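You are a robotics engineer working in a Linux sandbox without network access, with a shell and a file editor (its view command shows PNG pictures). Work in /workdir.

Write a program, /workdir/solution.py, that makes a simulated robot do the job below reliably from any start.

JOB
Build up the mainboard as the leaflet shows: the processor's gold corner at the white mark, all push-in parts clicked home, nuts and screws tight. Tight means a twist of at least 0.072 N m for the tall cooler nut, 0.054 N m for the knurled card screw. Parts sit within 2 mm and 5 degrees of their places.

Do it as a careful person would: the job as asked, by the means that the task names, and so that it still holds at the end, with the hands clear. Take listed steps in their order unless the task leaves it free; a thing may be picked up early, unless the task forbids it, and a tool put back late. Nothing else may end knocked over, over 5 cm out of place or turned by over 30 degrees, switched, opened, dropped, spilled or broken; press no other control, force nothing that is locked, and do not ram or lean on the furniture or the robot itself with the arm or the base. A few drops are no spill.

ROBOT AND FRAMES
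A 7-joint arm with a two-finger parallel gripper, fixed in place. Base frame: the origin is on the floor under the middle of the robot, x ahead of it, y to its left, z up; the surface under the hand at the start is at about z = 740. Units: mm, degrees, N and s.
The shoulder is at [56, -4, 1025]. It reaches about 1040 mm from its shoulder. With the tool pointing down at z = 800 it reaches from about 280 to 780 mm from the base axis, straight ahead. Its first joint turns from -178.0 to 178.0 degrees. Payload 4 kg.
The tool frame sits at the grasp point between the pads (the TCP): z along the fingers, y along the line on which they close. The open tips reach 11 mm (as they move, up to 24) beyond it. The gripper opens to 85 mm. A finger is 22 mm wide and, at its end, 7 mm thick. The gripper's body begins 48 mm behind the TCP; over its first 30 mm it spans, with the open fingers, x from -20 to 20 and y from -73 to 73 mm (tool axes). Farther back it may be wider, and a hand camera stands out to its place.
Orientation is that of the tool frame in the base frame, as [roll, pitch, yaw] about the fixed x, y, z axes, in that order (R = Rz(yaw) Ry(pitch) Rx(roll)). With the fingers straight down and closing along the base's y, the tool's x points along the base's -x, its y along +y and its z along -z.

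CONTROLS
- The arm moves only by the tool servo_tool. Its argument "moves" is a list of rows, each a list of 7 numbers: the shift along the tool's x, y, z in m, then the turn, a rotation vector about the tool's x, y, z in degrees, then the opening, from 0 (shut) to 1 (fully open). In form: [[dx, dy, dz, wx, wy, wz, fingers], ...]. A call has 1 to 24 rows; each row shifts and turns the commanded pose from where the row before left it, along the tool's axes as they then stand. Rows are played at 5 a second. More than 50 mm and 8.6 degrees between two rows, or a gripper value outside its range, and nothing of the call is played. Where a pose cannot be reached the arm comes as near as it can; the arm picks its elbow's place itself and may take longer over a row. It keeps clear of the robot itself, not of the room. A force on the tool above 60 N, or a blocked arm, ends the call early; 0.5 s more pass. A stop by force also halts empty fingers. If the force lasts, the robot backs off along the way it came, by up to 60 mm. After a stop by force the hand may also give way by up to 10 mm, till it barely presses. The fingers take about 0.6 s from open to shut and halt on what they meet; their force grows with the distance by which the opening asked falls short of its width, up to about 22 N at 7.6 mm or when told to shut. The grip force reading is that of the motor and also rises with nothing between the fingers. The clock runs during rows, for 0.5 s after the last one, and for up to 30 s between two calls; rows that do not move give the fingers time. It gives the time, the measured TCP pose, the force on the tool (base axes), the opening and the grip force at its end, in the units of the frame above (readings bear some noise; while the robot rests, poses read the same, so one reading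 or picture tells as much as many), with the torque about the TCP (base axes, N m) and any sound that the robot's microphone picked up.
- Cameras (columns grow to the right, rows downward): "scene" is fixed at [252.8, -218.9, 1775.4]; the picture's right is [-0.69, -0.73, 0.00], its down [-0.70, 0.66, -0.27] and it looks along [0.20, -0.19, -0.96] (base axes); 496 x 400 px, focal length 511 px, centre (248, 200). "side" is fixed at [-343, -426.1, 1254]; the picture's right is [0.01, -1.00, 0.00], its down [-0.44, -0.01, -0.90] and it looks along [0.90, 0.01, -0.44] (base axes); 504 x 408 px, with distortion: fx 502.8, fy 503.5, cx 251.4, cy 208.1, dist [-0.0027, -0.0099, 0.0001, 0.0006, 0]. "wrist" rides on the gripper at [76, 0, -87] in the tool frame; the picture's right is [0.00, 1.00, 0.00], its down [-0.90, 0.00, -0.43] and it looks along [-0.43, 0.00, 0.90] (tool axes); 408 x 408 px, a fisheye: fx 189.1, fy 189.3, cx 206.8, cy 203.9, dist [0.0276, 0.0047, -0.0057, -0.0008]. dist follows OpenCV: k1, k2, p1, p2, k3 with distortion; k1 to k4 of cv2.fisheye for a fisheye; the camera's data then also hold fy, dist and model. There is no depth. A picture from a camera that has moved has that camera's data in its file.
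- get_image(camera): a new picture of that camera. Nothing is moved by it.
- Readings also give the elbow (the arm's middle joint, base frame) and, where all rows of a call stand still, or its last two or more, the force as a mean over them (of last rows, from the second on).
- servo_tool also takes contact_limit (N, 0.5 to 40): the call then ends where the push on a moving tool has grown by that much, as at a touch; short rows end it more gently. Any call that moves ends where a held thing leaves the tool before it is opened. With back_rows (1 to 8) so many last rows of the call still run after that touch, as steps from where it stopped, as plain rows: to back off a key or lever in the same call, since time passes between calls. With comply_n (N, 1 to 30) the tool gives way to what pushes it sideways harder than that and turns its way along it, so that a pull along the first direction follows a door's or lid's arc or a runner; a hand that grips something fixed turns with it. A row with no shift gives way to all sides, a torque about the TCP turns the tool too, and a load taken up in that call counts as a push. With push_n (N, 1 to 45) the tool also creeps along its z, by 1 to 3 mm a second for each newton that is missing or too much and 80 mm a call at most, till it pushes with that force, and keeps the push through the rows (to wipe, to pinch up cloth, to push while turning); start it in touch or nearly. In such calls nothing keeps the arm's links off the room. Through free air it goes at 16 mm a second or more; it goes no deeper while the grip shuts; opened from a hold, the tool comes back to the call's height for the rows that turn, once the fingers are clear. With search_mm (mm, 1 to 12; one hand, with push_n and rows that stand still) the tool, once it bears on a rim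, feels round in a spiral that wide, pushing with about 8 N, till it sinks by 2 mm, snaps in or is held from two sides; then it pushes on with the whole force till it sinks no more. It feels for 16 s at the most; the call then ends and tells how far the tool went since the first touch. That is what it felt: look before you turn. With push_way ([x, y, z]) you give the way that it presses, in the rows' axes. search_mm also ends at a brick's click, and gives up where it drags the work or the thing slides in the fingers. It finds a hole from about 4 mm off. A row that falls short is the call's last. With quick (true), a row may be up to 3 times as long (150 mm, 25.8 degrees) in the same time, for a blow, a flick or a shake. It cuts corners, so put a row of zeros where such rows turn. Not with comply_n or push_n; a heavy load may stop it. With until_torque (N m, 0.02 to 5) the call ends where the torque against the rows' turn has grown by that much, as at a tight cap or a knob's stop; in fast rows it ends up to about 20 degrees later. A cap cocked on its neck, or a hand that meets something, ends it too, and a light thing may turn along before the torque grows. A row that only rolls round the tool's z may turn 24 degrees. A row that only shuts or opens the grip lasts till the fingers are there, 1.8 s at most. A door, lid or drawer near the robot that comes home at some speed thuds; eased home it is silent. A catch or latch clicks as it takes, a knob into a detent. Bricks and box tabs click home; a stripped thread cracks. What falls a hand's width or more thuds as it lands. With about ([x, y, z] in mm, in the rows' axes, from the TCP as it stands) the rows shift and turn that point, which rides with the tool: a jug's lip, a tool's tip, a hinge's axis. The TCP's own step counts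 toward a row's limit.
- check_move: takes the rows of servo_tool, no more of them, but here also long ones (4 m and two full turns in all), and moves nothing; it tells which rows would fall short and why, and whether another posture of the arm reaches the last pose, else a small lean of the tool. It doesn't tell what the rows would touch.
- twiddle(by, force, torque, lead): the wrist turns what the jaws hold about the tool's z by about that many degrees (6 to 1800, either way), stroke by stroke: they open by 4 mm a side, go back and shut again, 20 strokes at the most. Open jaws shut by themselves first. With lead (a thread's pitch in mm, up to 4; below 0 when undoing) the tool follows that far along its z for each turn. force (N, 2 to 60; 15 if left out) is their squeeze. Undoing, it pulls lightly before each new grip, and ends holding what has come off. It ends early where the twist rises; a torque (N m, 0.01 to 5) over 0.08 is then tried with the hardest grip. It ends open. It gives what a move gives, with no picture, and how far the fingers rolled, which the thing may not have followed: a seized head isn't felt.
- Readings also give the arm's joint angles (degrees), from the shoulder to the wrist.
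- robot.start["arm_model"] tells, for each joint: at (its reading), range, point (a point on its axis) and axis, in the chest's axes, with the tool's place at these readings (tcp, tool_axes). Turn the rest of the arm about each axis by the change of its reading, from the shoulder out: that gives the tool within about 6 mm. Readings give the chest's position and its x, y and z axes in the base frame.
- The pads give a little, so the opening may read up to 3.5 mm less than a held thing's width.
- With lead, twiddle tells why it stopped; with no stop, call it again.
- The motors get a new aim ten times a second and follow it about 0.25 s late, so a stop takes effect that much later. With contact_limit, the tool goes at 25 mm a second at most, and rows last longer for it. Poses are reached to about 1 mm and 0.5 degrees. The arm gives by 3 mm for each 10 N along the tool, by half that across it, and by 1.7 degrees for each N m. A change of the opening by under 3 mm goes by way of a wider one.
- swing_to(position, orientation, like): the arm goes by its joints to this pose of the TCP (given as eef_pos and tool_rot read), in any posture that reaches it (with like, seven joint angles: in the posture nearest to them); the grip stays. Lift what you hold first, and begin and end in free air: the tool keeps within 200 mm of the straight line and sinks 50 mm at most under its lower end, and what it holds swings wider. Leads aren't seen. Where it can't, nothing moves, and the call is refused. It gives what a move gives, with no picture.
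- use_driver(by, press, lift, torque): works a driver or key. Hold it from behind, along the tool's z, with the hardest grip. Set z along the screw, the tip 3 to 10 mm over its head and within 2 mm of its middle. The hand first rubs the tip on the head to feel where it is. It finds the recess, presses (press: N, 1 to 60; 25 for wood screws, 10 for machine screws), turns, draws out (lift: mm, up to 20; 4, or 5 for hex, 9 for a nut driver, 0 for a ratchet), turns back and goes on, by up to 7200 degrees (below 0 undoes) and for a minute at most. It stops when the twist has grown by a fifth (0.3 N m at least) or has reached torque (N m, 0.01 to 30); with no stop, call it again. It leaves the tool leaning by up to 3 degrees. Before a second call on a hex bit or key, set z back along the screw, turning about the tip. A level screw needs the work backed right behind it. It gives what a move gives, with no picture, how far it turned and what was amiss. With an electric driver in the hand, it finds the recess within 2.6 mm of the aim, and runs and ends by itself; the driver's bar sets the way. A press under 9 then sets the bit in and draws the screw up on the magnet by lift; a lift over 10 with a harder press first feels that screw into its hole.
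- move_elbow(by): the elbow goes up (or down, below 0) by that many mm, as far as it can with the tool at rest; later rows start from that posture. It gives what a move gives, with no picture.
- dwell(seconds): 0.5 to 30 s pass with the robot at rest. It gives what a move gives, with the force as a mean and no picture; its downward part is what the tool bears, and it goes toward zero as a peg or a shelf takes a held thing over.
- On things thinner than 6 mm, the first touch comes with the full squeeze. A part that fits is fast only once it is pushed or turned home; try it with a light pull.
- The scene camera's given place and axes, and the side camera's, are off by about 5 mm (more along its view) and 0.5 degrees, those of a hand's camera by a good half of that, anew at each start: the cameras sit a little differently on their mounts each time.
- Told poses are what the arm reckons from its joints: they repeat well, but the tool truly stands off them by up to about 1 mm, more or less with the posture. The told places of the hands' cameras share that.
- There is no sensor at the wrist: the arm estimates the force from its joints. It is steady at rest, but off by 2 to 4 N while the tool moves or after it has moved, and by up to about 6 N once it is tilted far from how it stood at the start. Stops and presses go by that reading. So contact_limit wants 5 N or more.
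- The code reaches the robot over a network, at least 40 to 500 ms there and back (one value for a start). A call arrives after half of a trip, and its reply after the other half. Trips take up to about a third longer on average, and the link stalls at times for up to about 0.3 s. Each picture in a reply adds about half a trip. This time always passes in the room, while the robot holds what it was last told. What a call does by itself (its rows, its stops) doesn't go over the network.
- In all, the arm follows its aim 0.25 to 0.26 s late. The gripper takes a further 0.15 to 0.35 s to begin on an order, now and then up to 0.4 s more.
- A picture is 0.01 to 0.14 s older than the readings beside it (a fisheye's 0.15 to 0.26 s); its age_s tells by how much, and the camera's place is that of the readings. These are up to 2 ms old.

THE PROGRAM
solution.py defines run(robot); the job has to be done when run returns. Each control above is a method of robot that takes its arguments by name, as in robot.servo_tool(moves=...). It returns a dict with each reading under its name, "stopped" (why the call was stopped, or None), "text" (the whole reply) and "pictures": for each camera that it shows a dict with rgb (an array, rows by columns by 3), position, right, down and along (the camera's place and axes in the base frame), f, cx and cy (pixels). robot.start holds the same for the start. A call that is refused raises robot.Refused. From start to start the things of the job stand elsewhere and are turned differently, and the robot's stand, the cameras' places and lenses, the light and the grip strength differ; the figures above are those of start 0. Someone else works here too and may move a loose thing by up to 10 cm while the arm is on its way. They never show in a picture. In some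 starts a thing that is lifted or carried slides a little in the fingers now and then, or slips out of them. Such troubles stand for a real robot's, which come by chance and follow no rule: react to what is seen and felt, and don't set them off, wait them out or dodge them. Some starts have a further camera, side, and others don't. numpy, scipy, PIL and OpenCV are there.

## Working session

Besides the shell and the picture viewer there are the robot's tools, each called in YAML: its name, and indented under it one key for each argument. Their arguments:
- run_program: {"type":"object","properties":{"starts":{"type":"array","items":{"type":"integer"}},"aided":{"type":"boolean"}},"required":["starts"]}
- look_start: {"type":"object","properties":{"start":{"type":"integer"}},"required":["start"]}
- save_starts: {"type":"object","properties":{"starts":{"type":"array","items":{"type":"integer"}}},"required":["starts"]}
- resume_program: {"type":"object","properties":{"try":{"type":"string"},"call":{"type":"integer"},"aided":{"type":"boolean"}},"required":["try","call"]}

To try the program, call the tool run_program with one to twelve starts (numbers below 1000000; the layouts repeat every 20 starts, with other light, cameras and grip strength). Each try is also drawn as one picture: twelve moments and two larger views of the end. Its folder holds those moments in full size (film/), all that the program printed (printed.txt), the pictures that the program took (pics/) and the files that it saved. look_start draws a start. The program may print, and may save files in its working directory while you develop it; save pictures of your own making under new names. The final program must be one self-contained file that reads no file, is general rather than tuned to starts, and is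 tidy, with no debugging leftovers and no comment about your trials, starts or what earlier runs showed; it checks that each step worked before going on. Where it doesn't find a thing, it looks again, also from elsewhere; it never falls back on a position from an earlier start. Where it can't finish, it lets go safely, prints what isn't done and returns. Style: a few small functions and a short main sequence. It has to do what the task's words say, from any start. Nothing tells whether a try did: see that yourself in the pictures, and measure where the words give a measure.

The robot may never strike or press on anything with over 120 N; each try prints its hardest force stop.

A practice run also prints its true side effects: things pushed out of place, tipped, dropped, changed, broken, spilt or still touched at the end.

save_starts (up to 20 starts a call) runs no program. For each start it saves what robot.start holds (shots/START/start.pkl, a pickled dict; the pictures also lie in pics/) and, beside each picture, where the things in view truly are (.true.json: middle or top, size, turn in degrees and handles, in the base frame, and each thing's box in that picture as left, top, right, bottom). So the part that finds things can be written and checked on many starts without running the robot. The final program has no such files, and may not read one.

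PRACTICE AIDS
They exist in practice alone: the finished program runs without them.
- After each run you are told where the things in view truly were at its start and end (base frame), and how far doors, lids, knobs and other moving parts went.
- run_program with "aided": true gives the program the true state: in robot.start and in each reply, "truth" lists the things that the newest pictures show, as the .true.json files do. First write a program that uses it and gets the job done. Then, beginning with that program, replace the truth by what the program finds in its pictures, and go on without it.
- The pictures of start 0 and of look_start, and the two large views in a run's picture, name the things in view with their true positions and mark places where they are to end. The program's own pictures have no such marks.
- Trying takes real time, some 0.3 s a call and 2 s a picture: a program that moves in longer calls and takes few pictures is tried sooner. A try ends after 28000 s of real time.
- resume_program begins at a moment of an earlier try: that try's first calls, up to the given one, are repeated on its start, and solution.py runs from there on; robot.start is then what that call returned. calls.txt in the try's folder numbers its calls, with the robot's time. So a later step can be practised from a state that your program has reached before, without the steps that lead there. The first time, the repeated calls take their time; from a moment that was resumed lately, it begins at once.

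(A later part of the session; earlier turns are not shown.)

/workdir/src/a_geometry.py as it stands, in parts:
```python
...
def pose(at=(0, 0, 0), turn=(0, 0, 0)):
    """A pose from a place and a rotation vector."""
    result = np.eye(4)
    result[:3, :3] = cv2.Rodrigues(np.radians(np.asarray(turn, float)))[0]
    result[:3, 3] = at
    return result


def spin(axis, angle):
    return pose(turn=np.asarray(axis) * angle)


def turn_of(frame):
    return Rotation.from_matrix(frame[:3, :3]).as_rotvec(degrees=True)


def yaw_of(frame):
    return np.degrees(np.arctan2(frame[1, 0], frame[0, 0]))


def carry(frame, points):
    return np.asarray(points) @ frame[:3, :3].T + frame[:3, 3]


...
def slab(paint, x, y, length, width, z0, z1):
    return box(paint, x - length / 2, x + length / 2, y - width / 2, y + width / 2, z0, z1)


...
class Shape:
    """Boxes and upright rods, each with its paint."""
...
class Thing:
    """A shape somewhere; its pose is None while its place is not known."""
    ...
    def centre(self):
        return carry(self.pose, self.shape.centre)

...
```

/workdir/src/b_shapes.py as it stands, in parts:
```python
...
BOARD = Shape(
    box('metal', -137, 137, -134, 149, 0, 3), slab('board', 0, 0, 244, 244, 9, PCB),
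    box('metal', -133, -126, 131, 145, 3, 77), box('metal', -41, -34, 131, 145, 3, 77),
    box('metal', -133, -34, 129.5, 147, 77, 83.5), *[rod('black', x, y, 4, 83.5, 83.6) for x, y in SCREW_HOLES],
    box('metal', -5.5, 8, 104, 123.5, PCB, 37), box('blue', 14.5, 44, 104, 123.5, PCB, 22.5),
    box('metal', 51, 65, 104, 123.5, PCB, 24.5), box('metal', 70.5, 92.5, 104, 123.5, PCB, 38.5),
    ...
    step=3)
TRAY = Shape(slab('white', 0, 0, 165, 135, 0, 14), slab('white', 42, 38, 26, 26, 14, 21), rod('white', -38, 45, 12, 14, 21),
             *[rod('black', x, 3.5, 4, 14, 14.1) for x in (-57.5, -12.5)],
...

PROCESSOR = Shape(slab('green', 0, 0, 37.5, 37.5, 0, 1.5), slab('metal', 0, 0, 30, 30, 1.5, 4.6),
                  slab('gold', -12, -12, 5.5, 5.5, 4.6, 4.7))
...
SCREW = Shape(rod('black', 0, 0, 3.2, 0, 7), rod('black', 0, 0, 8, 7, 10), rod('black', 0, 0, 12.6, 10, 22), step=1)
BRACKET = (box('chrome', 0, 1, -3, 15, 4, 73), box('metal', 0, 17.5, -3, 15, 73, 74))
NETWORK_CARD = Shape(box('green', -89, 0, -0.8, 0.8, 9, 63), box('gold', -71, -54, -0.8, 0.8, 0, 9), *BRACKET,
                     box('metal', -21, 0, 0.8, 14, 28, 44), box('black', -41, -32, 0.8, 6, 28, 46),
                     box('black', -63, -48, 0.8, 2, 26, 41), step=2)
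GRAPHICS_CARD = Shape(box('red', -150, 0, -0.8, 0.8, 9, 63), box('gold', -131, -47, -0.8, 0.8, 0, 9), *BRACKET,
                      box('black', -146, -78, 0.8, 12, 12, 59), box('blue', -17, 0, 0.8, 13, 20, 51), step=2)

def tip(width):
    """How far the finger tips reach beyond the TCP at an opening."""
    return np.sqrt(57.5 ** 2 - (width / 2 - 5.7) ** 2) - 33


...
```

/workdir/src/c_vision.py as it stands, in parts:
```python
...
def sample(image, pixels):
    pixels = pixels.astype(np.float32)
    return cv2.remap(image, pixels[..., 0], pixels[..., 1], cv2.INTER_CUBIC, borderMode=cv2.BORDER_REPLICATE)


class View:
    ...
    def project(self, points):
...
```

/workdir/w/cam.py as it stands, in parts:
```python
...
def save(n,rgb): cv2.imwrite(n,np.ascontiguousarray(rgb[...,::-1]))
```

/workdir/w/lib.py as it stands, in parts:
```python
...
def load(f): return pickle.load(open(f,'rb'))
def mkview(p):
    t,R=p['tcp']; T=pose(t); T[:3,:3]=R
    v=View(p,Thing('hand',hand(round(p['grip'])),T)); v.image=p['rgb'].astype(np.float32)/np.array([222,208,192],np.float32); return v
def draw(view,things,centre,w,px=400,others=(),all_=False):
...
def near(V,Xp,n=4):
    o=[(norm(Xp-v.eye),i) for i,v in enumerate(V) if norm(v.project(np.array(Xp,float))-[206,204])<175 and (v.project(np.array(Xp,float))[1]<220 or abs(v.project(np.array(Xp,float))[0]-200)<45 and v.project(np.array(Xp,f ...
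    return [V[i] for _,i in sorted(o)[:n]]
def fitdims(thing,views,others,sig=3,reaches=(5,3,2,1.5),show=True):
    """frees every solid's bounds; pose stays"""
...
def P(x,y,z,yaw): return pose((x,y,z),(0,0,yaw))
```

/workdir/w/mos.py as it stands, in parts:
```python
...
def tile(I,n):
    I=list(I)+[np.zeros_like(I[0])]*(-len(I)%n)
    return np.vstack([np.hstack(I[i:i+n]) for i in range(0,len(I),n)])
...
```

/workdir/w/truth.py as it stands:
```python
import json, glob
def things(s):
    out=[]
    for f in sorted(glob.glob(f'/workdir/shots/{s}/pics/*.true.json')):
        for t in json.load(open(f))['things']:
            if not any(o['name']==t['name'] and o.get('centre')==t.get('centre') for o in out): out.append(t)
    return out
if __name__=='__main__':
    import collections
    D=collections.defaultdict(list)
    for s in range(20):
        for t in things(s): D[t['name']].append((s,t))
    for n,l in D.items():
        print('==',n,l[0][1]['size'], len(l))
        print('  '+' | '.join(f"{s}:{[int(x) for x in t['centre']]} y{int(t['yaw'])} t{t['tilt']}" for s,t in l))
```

View /workdir/w/t2.png

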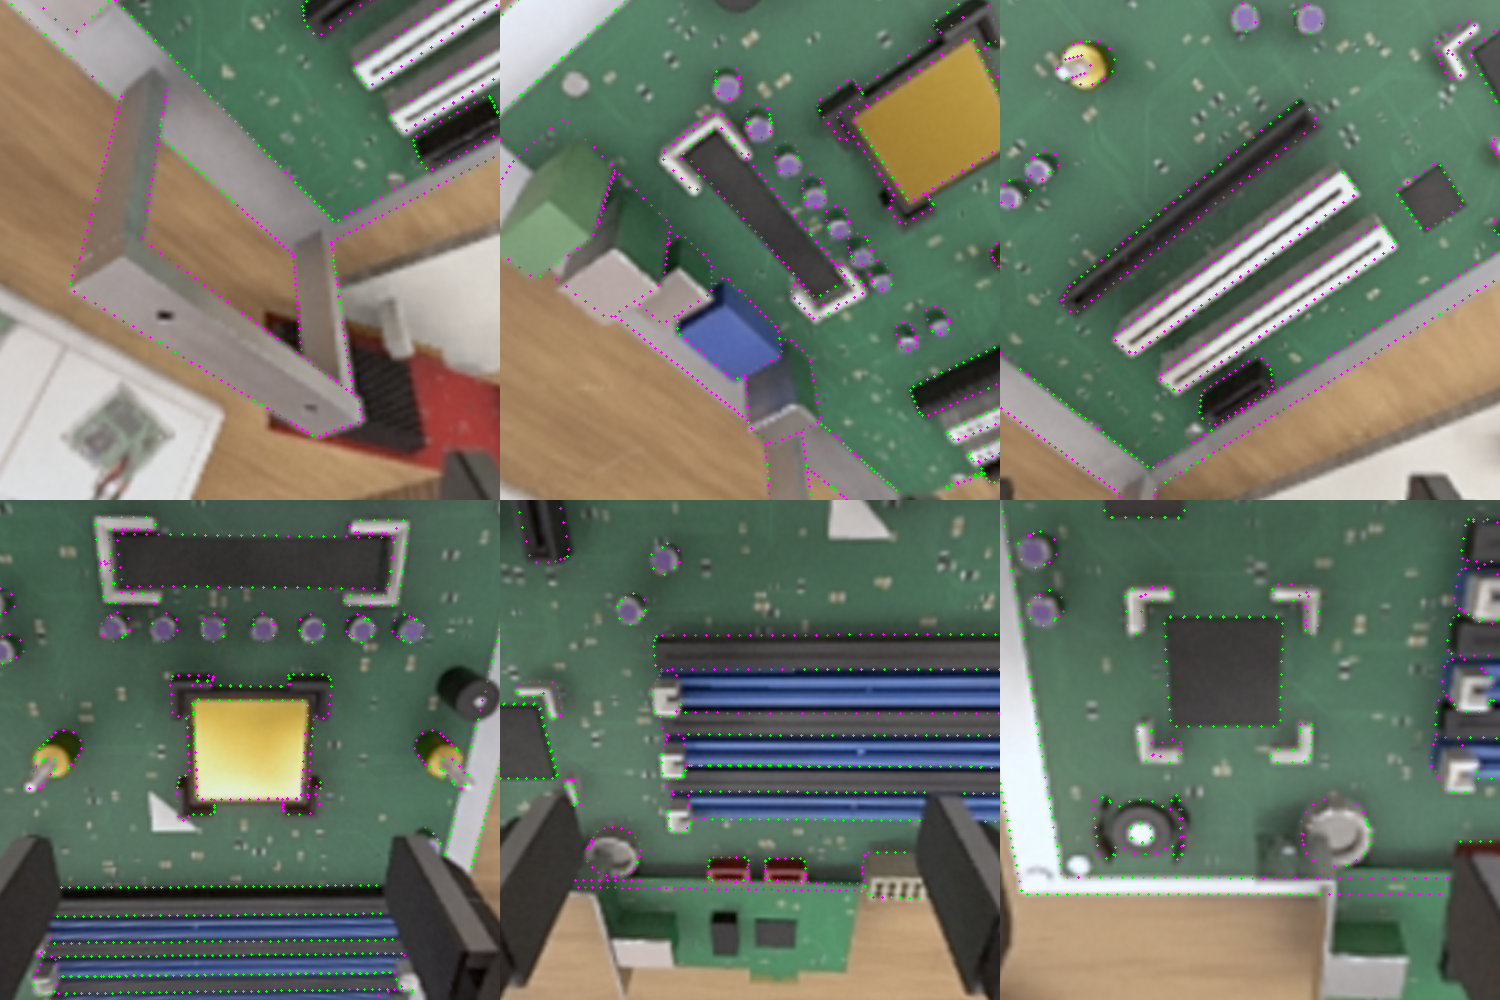

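```bash
cd /workdir/w; cat > m2.py <<'E'
from lib import *
V=[mkview(p) for p in load('../runs/006_start0/cal.pkl')]; G=[mkview(p) for p in load('../runs/007_start0/cal.pkl')]
from truth import things
for t in things(0): print(t['name'],t['centre'],t['yaw'],t['tilt'],t['size'])
B=P(0,0,0,-135)
FL=(5,5,.01,.001,.001,3)
tray=Thing('tray',TRAY,P(260,-520,740,-135)@pose((24.5,-19.5,0))); rack=Thing('rack',RACK,P(390,-655,740,-133)); stand=Thing('stand',STAND,P(640,-275,740,-145)@pose((-20,31,0)))
I=[]
for t,W in [(tray,V[28:40]+G[19:21]),(rack,V[40:43]+G[17:19]),(stand,G[:12])]:
    print(fit(t,W,[],FL,(8,4,2)),t.pose[:3,3],yaw_of(t.pose)); f=fitdims(t,W,[])
    I+=[draw(v,[f],t.centre(),220,500) for v in (W[0],W[len(W)//2+1],W[-1])]
save('t2.png',tile(I,3))
E
python3 m2.py
```

```text
processor [226.0, -580.0, 763.0] -135.0 0 [38.0, 38.0, 5.0]
processor heat sink [560.0, -167.0, 757.0] -136.0 0 [132.0, 55.0, 34.0]
coin cell [288.0, -528.0, 763.0] -135.0 0 [20.0, 20.0, 3.0]
beeper [417.0, -505.0, 758.0] -15.0 0 [12.0, 12.0, 15.0]
tall cooler nut [242.0, -411.0, 759.0] -170.0 0 [16.0, 16.0, 38.0]
tall cooler nut [179.0, -435.0, 759.0] 159.0 0 [16.0, 16.0, 38.0]
small cooler fan [716.0, -157.0, 747.0] 141.0 0 [50.0, 50.0, 15.0]
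square chipset heat sink [558.0, -65.0, 748.0] -154.0 0 [35.0, 35.0, 17.0]
long regulator heat sink [443.0, -147.0, 751.0] -8.0 0 [70.0, 14.0, 22.0]
long memory card [367.0, -633.0, 763.0] -133.0 0 [133.0, 4.0, 30.0]
long memory card [390.0, -655.0, 763.0] -133.0 0 [133.0, 4.0, 30.0]
long memory card [414.0, -677.0, 763.0] -133.0 0 [133.0, 4.0, 30.0]
graphics card [708.0, -334.0, 785.0] -22.0 0 [18.0, 167.0, 74.0]
knurled card screw [321.0, -460.0, 751.0] -151.0 0 [13.0, 13.0, 22.0]
network card [373.0, -281.0, 761.0] -68.0 86 [18.0, 107.0, 74.0]
knurled card screw [287.0, -586.0, 746.0] 45.0 90 [13.0, 13.0, 22.0]
0.2484194327502266 [ 229.16 -523.88  739.98] -135.06076303358898
tray q 0.43
  0 white  -82.9 77.1 | -67.6 67.5 | 1.2 13.1  c [-2.9 -0.1] [160.  135.1]
  1 white  28.0 54.3 | 23.9 49.6 | 16.3? 18.9?  c [41.2 36.8] [26.3 25.7]
  2 white rod -46.3 -31.3 | 39.0 53.9 | 14.2? 18.7?  c [-38.8  46.4] [14.9 14.9]
  3 black rod -59.5? -55.5? | 1.5? 5.5? | 14.0? 14.1?  c [-57.5   3.5] [4. 4.]
  4 black rod -14.5? -10.5? | 1.5? 5.5? | 14.0? 14.1?  c [-12.5   3.5] [4. 4.]
  5 black rod -63.0? -52.0? | -45.5? -34.5? | 14.0? 14.1?  c [-57.5 -40. ] [11. 11.]
  6 black rod -18.0 -7.7 | -45.7 -35.4 | 13.0 13.1  c [-12.9 -40.5] [10.3 10.3]
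0.18930881499781024 [ 390.01 -655.14  740.  ] -132.87807391186612
rack q 0.28
  0 white  -79.4 79.8 | -48.0 47.7 | 1.5 7.9  c [ 0.2 -0.1] [159.2  95.7]
  1 white  -67.7? -41.0? | -36.7? -27.4? | 8.0? 15.8?  c [-54.3 -32.1] [26.7  9.3]
  2 white  -68.8? -41.1? | -5.7? 4.8? | 8.0? 15.5?  c [-54.9  -0.4] [27.7 10.5]
  3 white  -68.5? -40.9? | 27.0? 37.0? | 8.0? 15.3?  c [-54.7  32. ] [27.5 10. ]
  4 white  40.2? 69.7? | -36.9? -27.1 | 8.0? 14.1?  c [ 54.9 -32. ] [29.5  9.8]
  5 white  40.8? 70.2? | -4.6? 5.5? | 8.0? 13.3?  c [55.5  0.4] [29.4 10. ]
  6 white  41.0? 70.1? | 28.0? 36.1? | 8.0? 13.1?  c [55.6 32.1] [29.1  8.1]
0.3322278776901732 [ 675.03 -288.41  740.  ] -144.136705689412
stand q 0.46
  0 white  -51.8 51.9 | -90.0 93.8 | 7.9 8.0  c [0.1 1.9] [103.7 183.9]
  1 white  -25.5? -23.2? | 58.3? 65.7? | 8.0? 25.8?  c [-24.3  62. ] [2.3 7.3]
  2 white  -19.8? -17.9? | 57.5? 65.7? | 8.0? 26.0?  c [-18.9  61.6] [1.9 8.2]
  3 white  -25.2 -24.9 | -15.6 -6.7 | 7.1? 26.6?  c [-25.1 -11.2] [0.2 8.9]
  4 white  -20.4 -18.5 | -16.2 -6.1 | 8.0? 28.0?  c [-19.5 -11.2] [ 1.9 10.1]
  5 white  23.9 23.9 | 57.6? 64.5? | 8.0? 30.6?  c [23.9 61.1] [0.1 6.9]
  6 white  24.6? 28.9 | 57.3 62.4? | 8.0? 26.8?  c [26.7 59.9] [4.3 5.2]
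  7 white  23.8 23.8? | -69.5? -58.4 | 8.0? 26.8?  c [ 23.8 -64. ] [ 0.1 11.1]
  8 white  23.9? 30.4? | -68.3 -63.0? | 8.4? 28.2?  c [ 27.1 -65.7] [6.5 5.3]
```

View /workdir/w/t2.png

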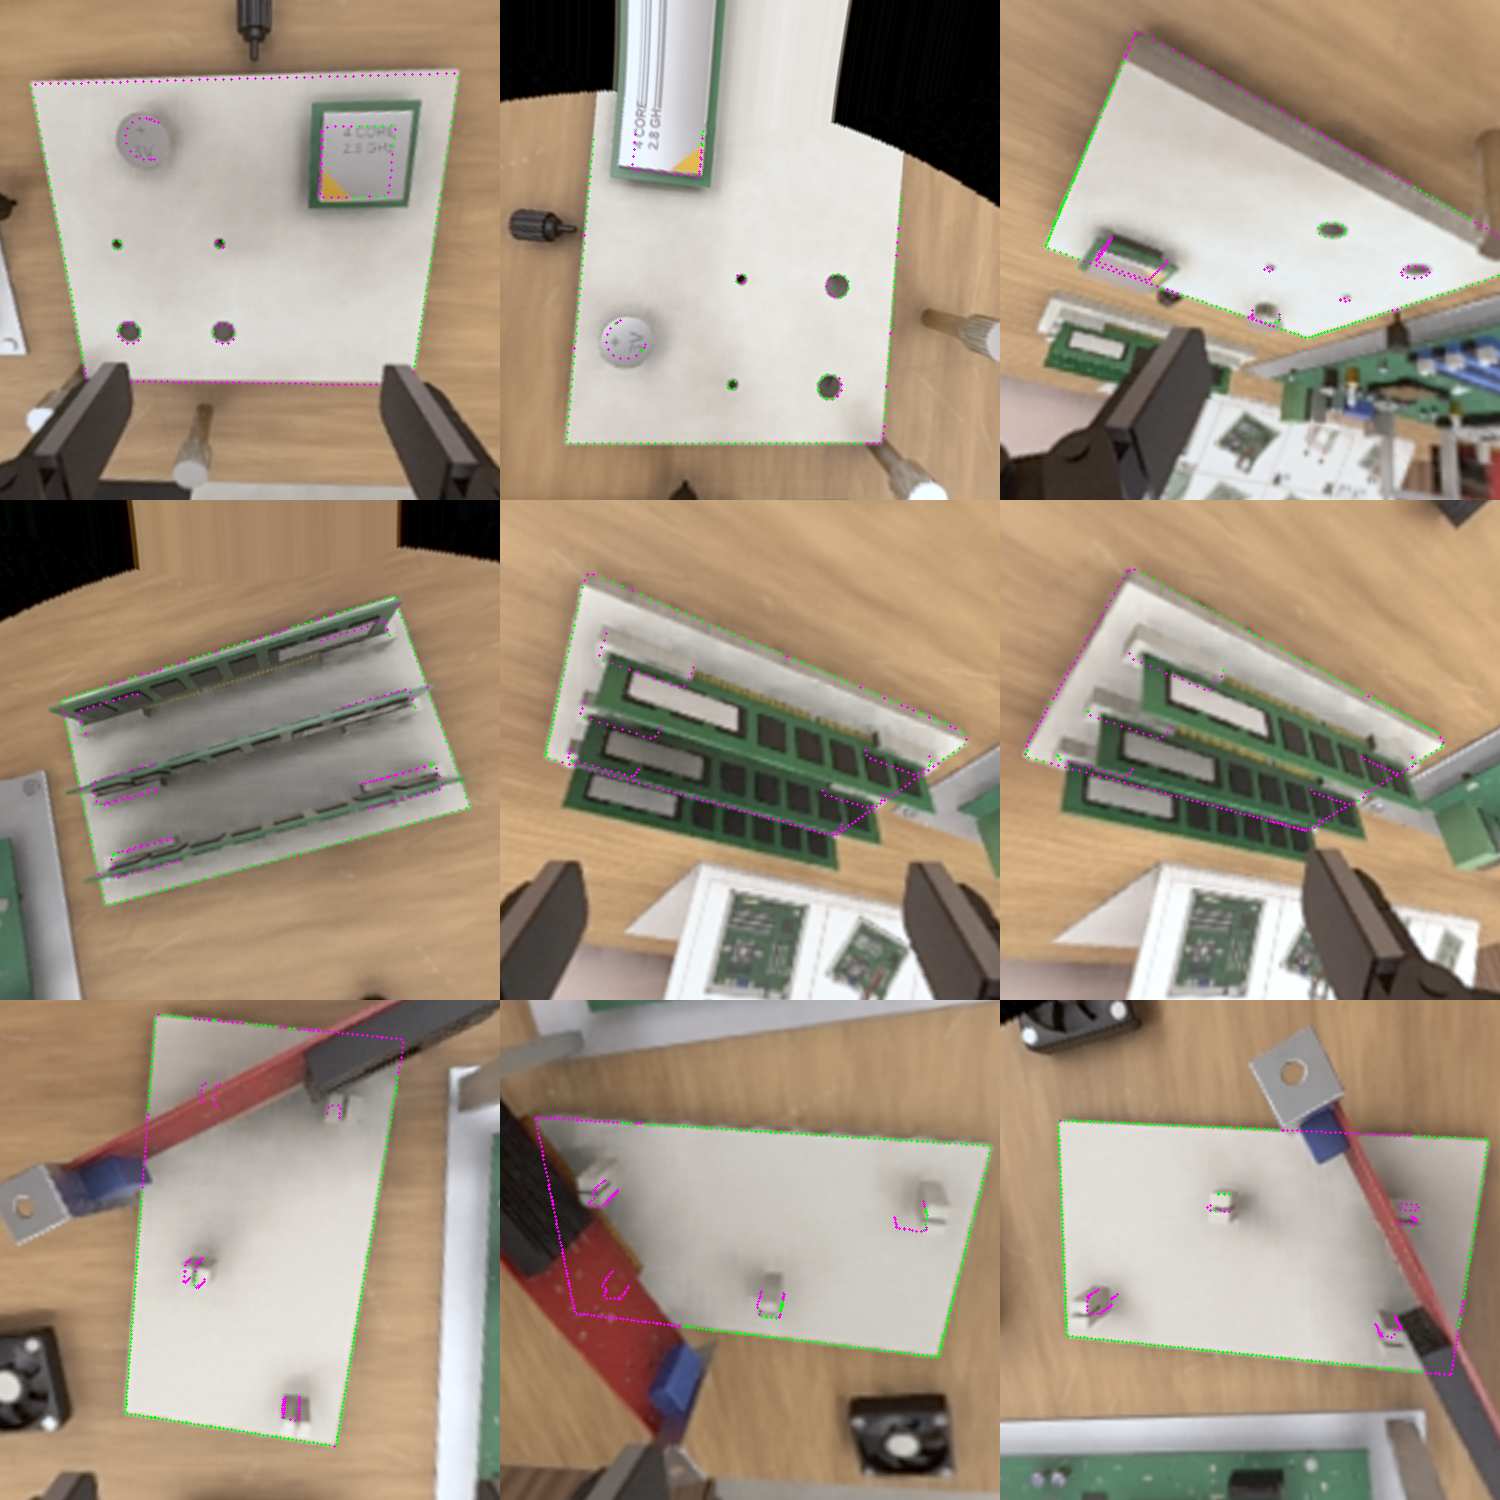

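```bash
cd /workdir/w; cat > m3.py <<'E'
from lib import *
G=[mkview(p) for p in load('../runs/007_start0/cal.pkl')]
S=P(675.03,-288.41,740,-144.137)@pose((0.05,1.9,0)); print(S[:3,3])
def rectv(v,F,c,w,px):
    u,t=np.meshgrid((np.arange(px)+.5)/px*w-w/2,w/2-(np.arange(px)+.5)/px*w)
    im=sample(v.image,v.project(carry(F,np.stack([u+c[0],t+c[1],0*u+c[2]],-1))))
    im=(255*((im-.3)/.8).clip(0,1)).astype(np.uint8)
    for k in range(-20,21,5):
        for l in range(-20,21,5): cv2.drawMarker(im,(int((k/w+.5)*px),int((.5-l/w)*px)),(255,0,255) if k or l else (0,255,0),0,5)
    e=carry(inv(F),v.eye)-c; cv2.putText(im,str(e.round().astype(int)),(3,14),0,.45,(255,255,0))
    return im
I=[]
for c in [(-22,-12,26),(24,-66,26),(24,60,26)]:
    c=np.array(c,float)
    I+=[rectv(v,S,c,36,250) for v in near(G[:14],carry(S,c),6)]
save('t2.png',tile(I,6))
E
python3 m3.py
```

```text
[ 676.1  -289.98  740.  ]
```

View /workdir/w/t2.png

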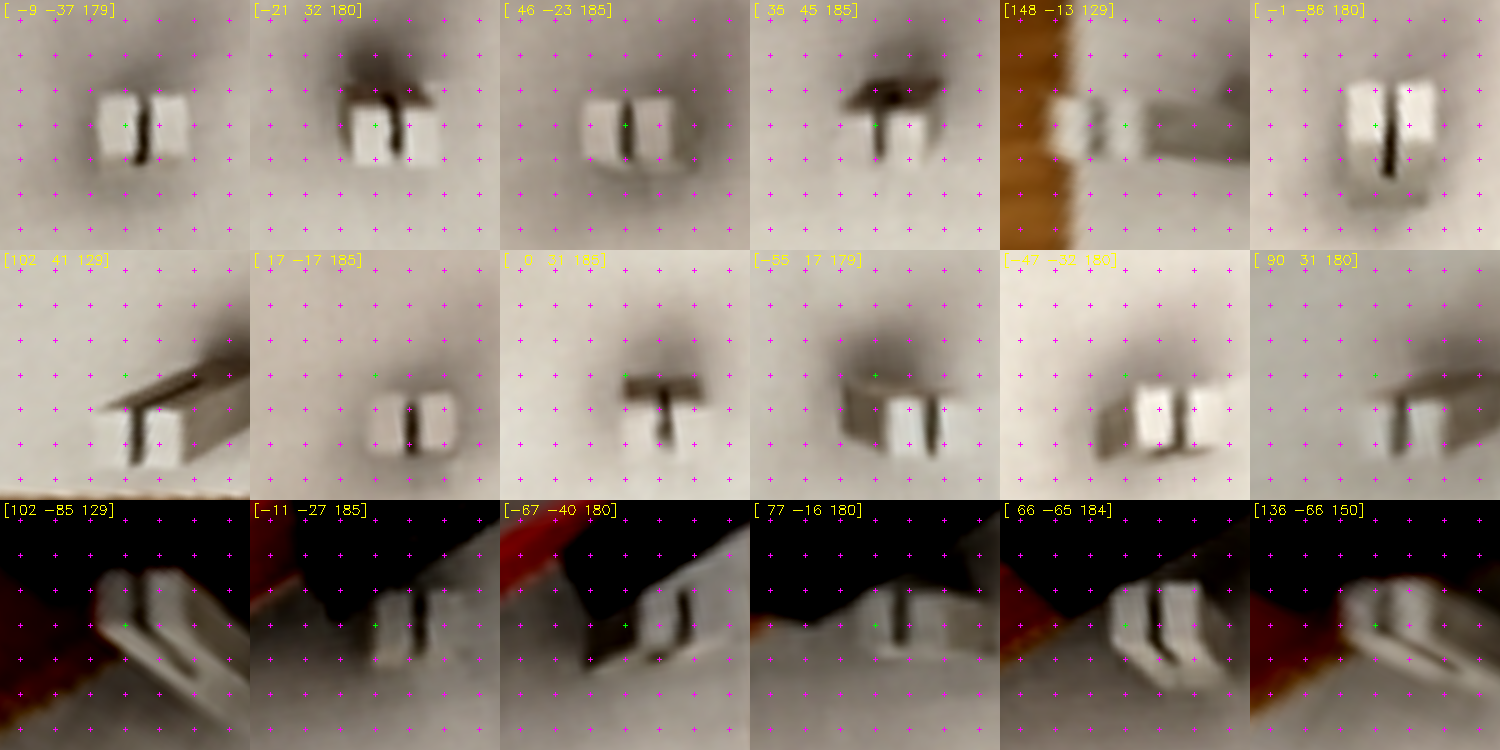

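```bash
cd /workdir/w; python3 - <<'E'
p='/workdir/src/b_shapes.py'; s=open(p).read()
a=s.index('TRAY = Shape'); b=s.index('PROCESSOR = Shape')
s=s[:a]+'''TRAY = Shape(slab('white', 0, 0, 160, 135, 0, 13.5), slab('white', 44.5, 38, 26, 26, 13.5, 21), rod('white', -35.5, 45, 12, 13.5, 21),
             *[rod('black', x, 3.5, 4, 13.5, 13.6) for x in (-55, -10)],
             *[rod('black', x, -40.5, 10.5, 13.5, 13.6) for x in (-55, -10)], step=3)
RACK = Shape(slab('white', 0, 0, 160, 96, 0, 8),
             *[slab('white', x, y, 29, 10, 8, 15) for x in (-55, 55) for y in (-32, 0, 32)], step=3)
POSTS = ((-20, 59.5), (-20, -12.7), (30, 59.5), (30, -73.3))
STAND = Shape(slab('white', 0, 0, 104, 184, 0, 8), *[slab('white', x, y, 12.2, 8, 8, 20) for x, y in POSTS],
              *[slab('white', x + s * 3.6, y, 5, 8, 20, 31.5) for x, y in POSTS for s in (-1, 1)], step=2)

'''+s[b:]
open(p,'w').write(s)
E
cat > m4.py <<'E'
from lib import *
V=[mkview(p) for p in load('../runs/006_start0/cal.pkl')]; G=[mkview(p) for p in load('../runs/007_start0/cal.pkl')]
def placed(shape,c,R): 
    T=R.copy(); T[:3,3]=np.array(c)-R[:3,:3]@shape.centre; return T
I=[]
best=[]
for yaw in (68,248):
    g=Thing('g',GRAPHICS_CARD,placed(GRAPHICS_CARD,(708,-334,785),spin(Z,yaw))); q=fit(g,G[:14],[],(3,3,2,2,2,3),(6,4,2)); print(q,g.centre(),turn_of(g.pose)); best.append((q,g))
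g=max(best,key=lambda a:a[0])[1]
f=fitdims(g,G[:14],[])
I+=[draw(v,[f],g.centre(),200,500) for v in (G[0],G[6],G[7],G[11],G[12],G[13])]
best=[]
for yaw in (22,202,-68,112):
    n=Thing('n',NETWORK_CARD,placed(NETWORK_CARD,(373,-281,761),spin(Z,yaw)@spin(X,90))); W=near(V,n.centre(),10); q=fit(n,W,[],(3,3,2,4,4,4),(8,6,4,2)); print(yaw,q,n.centre(),turn_of(n.pose)); best.append((q,n))
n=max(best,key=lambda a:a[0])[1]
f=fitdims(n,W,[])
I+=[draw(v,[f],n.centre(),140,500) for v in W[:3]]
pickle.dump((g.pose,n.pose),open('cards0.pkl','wb'))
save('t2.png',tile(I,3))
E
python3 m4.py
```

```text
0.22103233427130536 [ 707.28 -336.62  786.27] [ 0.13 -0.96 68.23]
0.05881897439685936 [ 710.43 -335.37  790.73] [   6.99   -7.15 -113.08]
g q 0.36
  0 red  -147.0 0.3 | -0.6 -0.0 | 7.8 63.2  c [-73.3  -0.3] [147.3   0.6]
  1 gold  -131.5? -46.6 | 0.2 0.2 | -2.0 3.2  c [-89.1   0.2] [84.9  0. ]
  2 chrome  0.2 0.3 | -2.8 15.4 | 7.5 71.8  c [0.2 6.3] [ 0.  18.2]
  3 metal  0.4 19.3 | -3.1 15.0 | 70.2 71.2  c [9.9 5.9] [18.8 18.1]
  4 black  -147.2 -81.7 | 0.8 12.1 | 22.5 61.1  c [-114.4    6.5] [65.5 11.3]
  5 blue  -13.8 0.0 | 0.9 11.4 | 22.9 52.2  c [-6.9  6.1] [13.8 10.5]
22 0.1733644479507602 [ 371.29 -284.48  760.  ] [83.28 26.62 34.88]
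202 0.0752742628546027 [ 369.35 -285.67  761.48] [  41.27 -111.27 -110.31]
-68 0.04697432678247725 [ 370.19 -281.76  759.99] [ 81.63 -52.52 -54.79]
112 0.040976994386937235 [ 372.48 -282.78  760.3 ] [50.49 84.84 83.69]
n q 0.27
  0 green  -87.2 0.5 | 1.9 2.0 | 9.9 63.3  c [-43.3   2. ] [87.7  0.1]
  1 gold  -70.0 -51.3 | 3.3 3.3 | 1.0 6.2  c [-60.6   3.3] [18.7  0. ]
  2 chrome  1.7 1.9 | -1.0? 13.5 | 5.7 72.3?  c [1.8 6.3] [ 0.1 14.6]
  3 metal  -0.7 15.1? | -4.5? 16.0? | 73.6? 75.2?  c [7.2 5.7] [15.8 20.6]
  4 metal  -18.4 1.6 | 0.8? 11.8 | 26.7 42.8  c [-8.4  6.3] [20. 11.]
  5 black  -42.9 -32.3 | 0.8? 6.4 | 26.9 46.9  c [-37.6   3.6] [10.5  5.6]
  6 black  -65.1 -48.6 | 3.5 3.6 | 28.4 45.5  c [-56.9   3.6] [16.5  0. ]
```

View /workdir/w/t2.png

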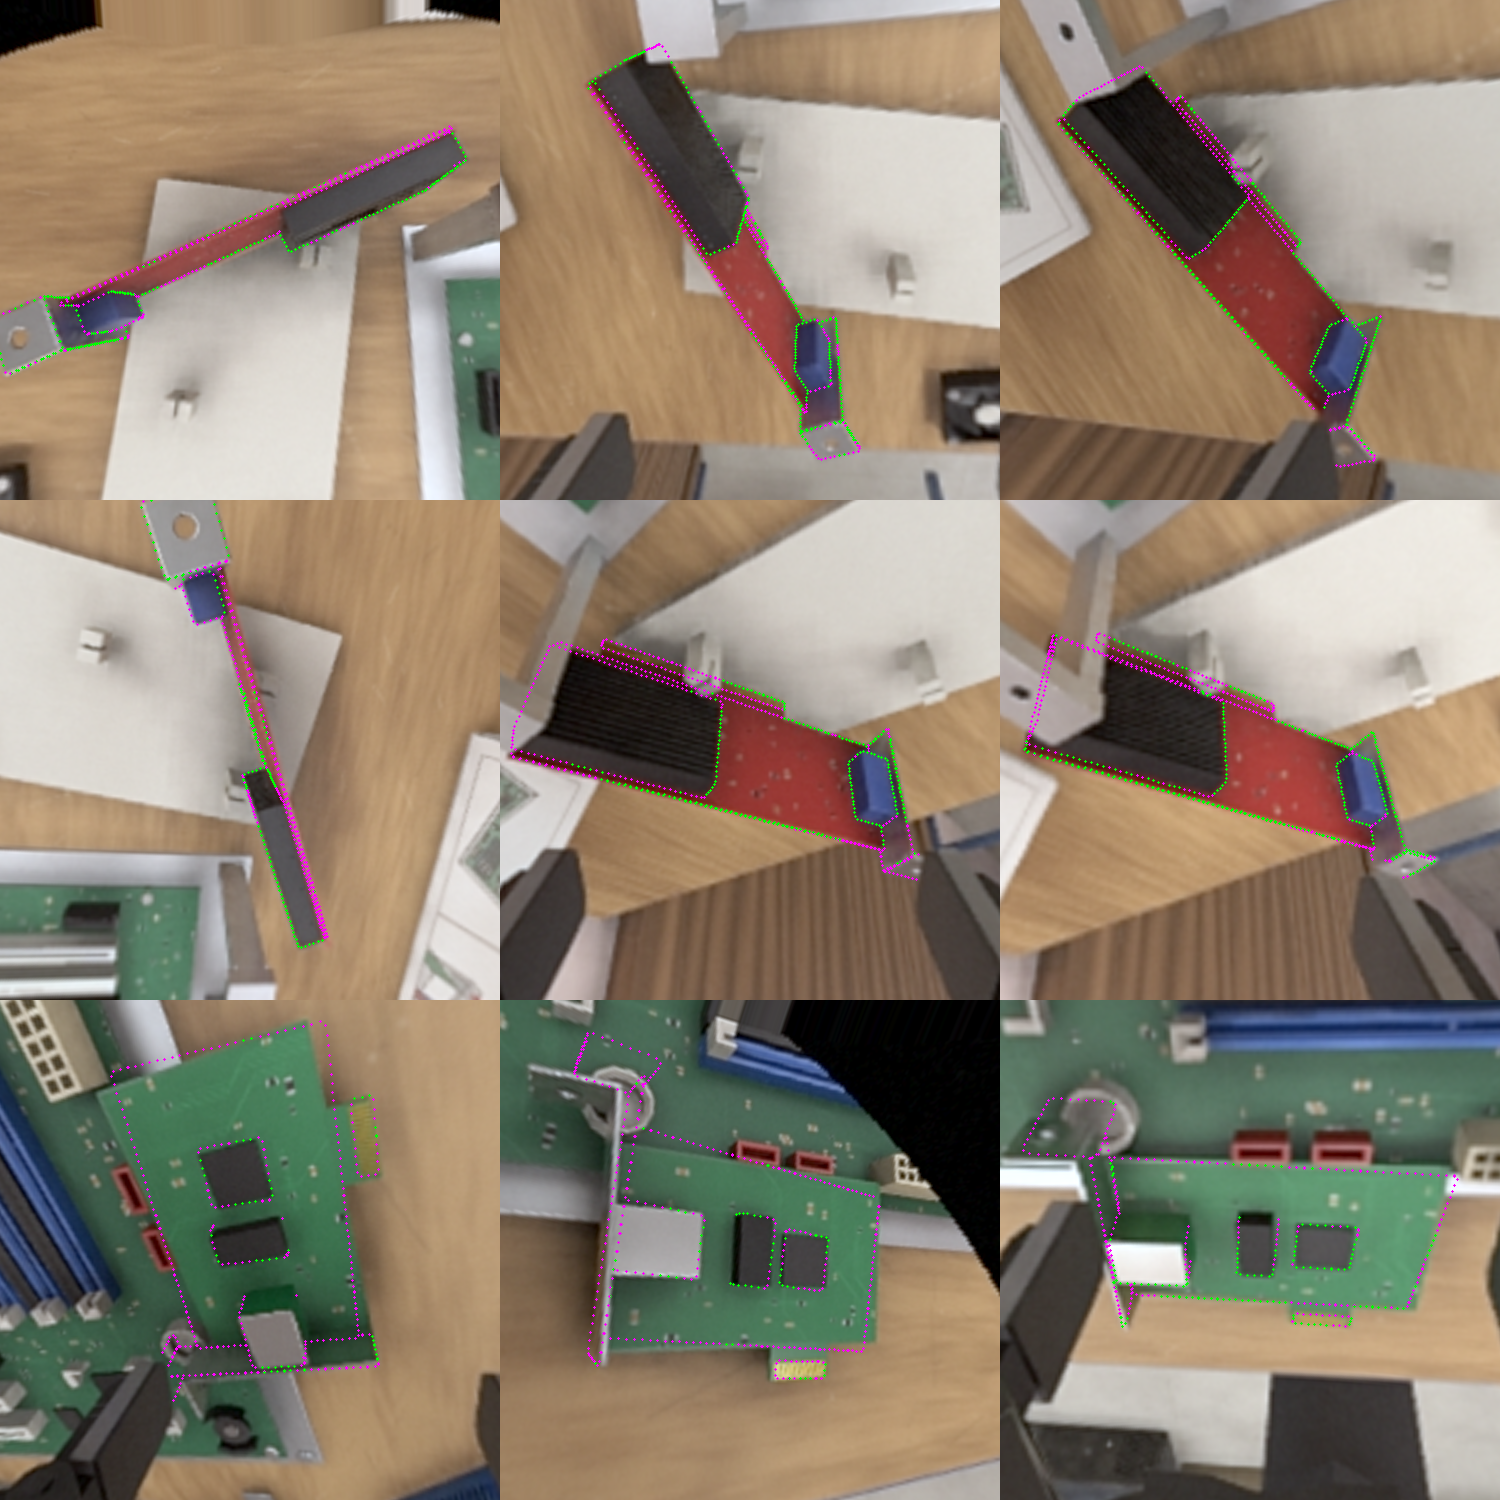

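```bash
cd /workdir/w; python3 - <<'E'
p='/workdir/src/b_shapes.py'; s=open(p).read()
a=s.index('BRACKET = ('); b=s.index('def tip(')
s=s[:a]+'''BRACKET = (box('chrome', 0, 1, -3, 15, 9, 73.5), box('metal', 1, 19.5, -3, 15, 72.5, 73.5), rod('wood', 11, 6, 5.5, 73.5, 73.55))
NETWORK_CARD = Shape(box('green', -87.5, 0, -0.8, 0.8, 9, 65), box('gold', -69, -49, -0.8, 0.8, 0, 5.2),
                     box('green', -69, -49, -0.8, 0.8, 5.2, 9), *BRACKET,
                     box('metal', -20, 0, 0.8, 12, 28, 44), box('black', -42, -32, 0.8, 6, 28, 46),
                     box('black', -63, -48, 0.8, 2, 28, 44), step=2)
GRAPHICS_CARD = Shape(box('red', -147.5, 0, -0.8, 0.8, 9, 65), box('gold', -131.5, -46.5, -0.8, 0.8, 0, 5.2),
                      box('red', -131.5, -46.5, -0.8, 0.8, 5.2, 9), *BRACKET,
                      box('black', -147, -82, 0.8, 12, 14, 63), box('blue', -14, 0, 0.8, 11.4, 25, 54), step=2)


'''+s[b:]
open(p,'w').write(s)
E
cat > m4.py <<'E'
from lib import *
V=[mkview(p) for p in load('../runs/006_start0/cal.pkl')]; G=[mkview(p) for p in load('../runs/007_start0/cal.pkl')]
def placed(shape,c,R): 
    T=R.copy(); T[:3,3]=np.array(c)-R[:3,:3]@shape.centre; return T
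I=[]
b=Thing('board',BOARD,P(462.9,-392.86,740,-135.06)); st=Thing('stand',STAND,P(676.1,-289.98,740,-144.137))
g=Thing('g',GRAPHICS_CARD,placed(GRAPHICS_CARD,(708,-334,785),spin(Z,68))); q=fit(g,G[:14],[b,st],(3,3,.3,2,2,3),(4,3,2)); print(q,g.centre(),turn_of(g.pose))
f=fitdims(g,G[:14],[b,st],1.5,(2,1.5,1.5)); fitdims(st,G[:14],[b,g],1.5,(2,1.5,1.5))
I+=[draw(v,[g,st],g.centre(),200,500) for v in (G[0],G[11],G[12])]
best=[]
for yaw in (35,40,45,50):
    n=Thing('n',NETWORK_CARD,placed(NETWORK_CARD,(373,-281,761),spin(Z,yaw)@spin(X,90))); W=near(V,n.centre(),10); q=fit(n,W,[b],(3,3,2,4,4,4),(8,6,4,2)); print(yaw,q,n.centre(),turn_of(n.pose)); best.append((q,n))
n=max(best,key=lambda a:a[0])[1]
f=fitdims(n,W,[b],1.5,(3,2,1.5))
I+=[draw(v,[f],n.centre(),140,500) for v in W[:3]]
pickle.dump((g.pose,n.pose),open('cards0.pkl','wb'))
save('t2.png',tile(I,3))
E
python3 m4.py
```

```text
0.34914950212860085 [ 708.27 -334.47  784.2 ] [-0.36 -1.29 68.22]
g q 0.4
  0 red  -147.4 -0.4? | -1.3 0.7 | 10.1 64.4  c [-73.9  -0.3] [147.    1.9]
  1 gold  -131.6? -47.0? | -0.4? 1.0 | 0.5? 5.2?  c [-89.3   0.3] [84.6  1.4]
  2 red  -131.5? -46.7? | -0.7? 0.8 | 5.0 9.0?  c [-89.1   0.1] [84.8  1.5]
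  3 chrome  0.1 0.2 | -3.0 15.5 | 9.4 73.5  c [0.2 6.2] [ 0.1 18.5]
  4 metal  0.2 19.2 | -3.3 14.9 | 72.9 73.1  c [9.7 5.8] [19.  18.3]
  5 wood rod 8.1 14.0 | 3.0 8.8 | 73.1? 73.1?  c [11.   5.9] [5.9 5.9]
  6 black  -147.3 -81.7 | 0.8 11.9 | 13.4? 63.0  c [-114.5    6.3] [65.6 11.2]
  7 blue  -13.8 -0.1 | 0.9 11.5 | 24.7 54.1  c [-6.9  6.2] [13.7 10.5]
stand q 0.39
  0 white  -52.0 51.9 | -92.0 92.1 | -0.1 7.9  c [-0.  0.] [103.9 184.1]
  1 white  -26.0? -13.9? | 55.6? 63.5? | 8.1? 20.0?  c [-20.   59.6] [12.1  7.9]
  2 white  -25.8 -14.2? | -17.0 -9.0 | 8.1? 20.0?  c [-20. -13.] [11.7  8. ]
  3 white  24.4? 36.2? | 55.8 62.8? | 8.1? 20.0?  c [30.3 59.3] [11.8  7.1]
  4 white  24.4? 35.8 | -77.1 -68.7 | 8.3? 19.0?  c [ 30.1 -72.9] [11.4  8.3]
  5 white  -26.3? -21.0? | 55.5? 63.6? | 20.0? 31.6?  c [-23.6  59.5] [5.3 8.1]
  6 white  -19.2? -13.9? | 55.5? 63.5? | 20.0? 31.5?  c [-16.5  59.5] [5.2 8. ]
  7 white  -25.9 -20.7 | -16.9 -8.9 | 20.0? 31.4?  c [-23.3 -12.9] [5.3 8. ]
  8 white  -18.8 -13.9 | -16.9 -9.2 | 19.8? 32.1?  c [-16.3 -13.1] [4.9 7.7]
  9 white  24.2 29.0? | 55.4 63.9 | 19.7? 31.5?  c [26.6 59.7] [4.8 8.4]
  10 white  31.1 36.1 | 56.1 64.0 | 20.1? 31.6?  c [33.6 60.1] [5.  7.9]
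  11 white  24.0 28.7 | -76.8 -69.1 | 19.2? 31.7?  c [ 26.3 -72.9] [4.8 7.8]
  12 white  31.0 35.9 | -77.0 -69.3 | 19.5? 31.6?  c [ 33.5 -73.2] [4.9 7.7]
35 0.2399902085901985 [ 372.74 -281.8   760.1 ] [80.63 32.26 34.5 ]
40 0.24121273545809965 [ 372.89 -281.49  760.04] [80.28 32.65 34.52]
45 0.24106488897095107 [ 372.89 -281.47  760.04] [80.2  32.68 34.54]
50 0.23893102162374483 [ 372.96 -281.17  760.01] [79.74 33.13 34.72]
n q 0.39
  0 green  -87.2 0.5 | 0.4 1.1 | 10.0 64.3  c [-43.4   0.8] [87.7  0.7]
  1 gold  -68.2 -48.5 | -0.6? 1.7 | 0.1 5.3  c [-58.3   0.5] [19.7  2.4]
  2 green  -68.5 -48.6 | -0.7? 1.7 | 5.3 9.1?  c [-58.6   0.5] [19.9  2.4]
  3 chrome  0.4 2.4 | -2.7? 15.3 | 9.2 72.9?  c [1.4 6.3] [ 2.1 18.1]
  4 metal  1.0? 20.1 | -2.2? 15.7? | 71.3 71.5  c [10.6  6.8] [19.1 18. ]
  5 wood rod 8.4? 13.8? | 3.5? 8.9? | 73.0? 73.1?  c [11.1  6.2] [5.4 5.4]
  6 metal  -20.2 0.0? | 0.8? 13.5 | 29.3 45.4  c [-10.1   7.1] [20.2 12.7]
  7 black  -43.8 -33.8 | 0.8? 6.6 | 27.8 47.5  c [-38.8   3.7] [10.1  5.8]
  8 black  -66.1 -49.7 | 1.4 2.0 | 28.0 44.7  c [-57.9   1.7] [16.4  0.5]
```

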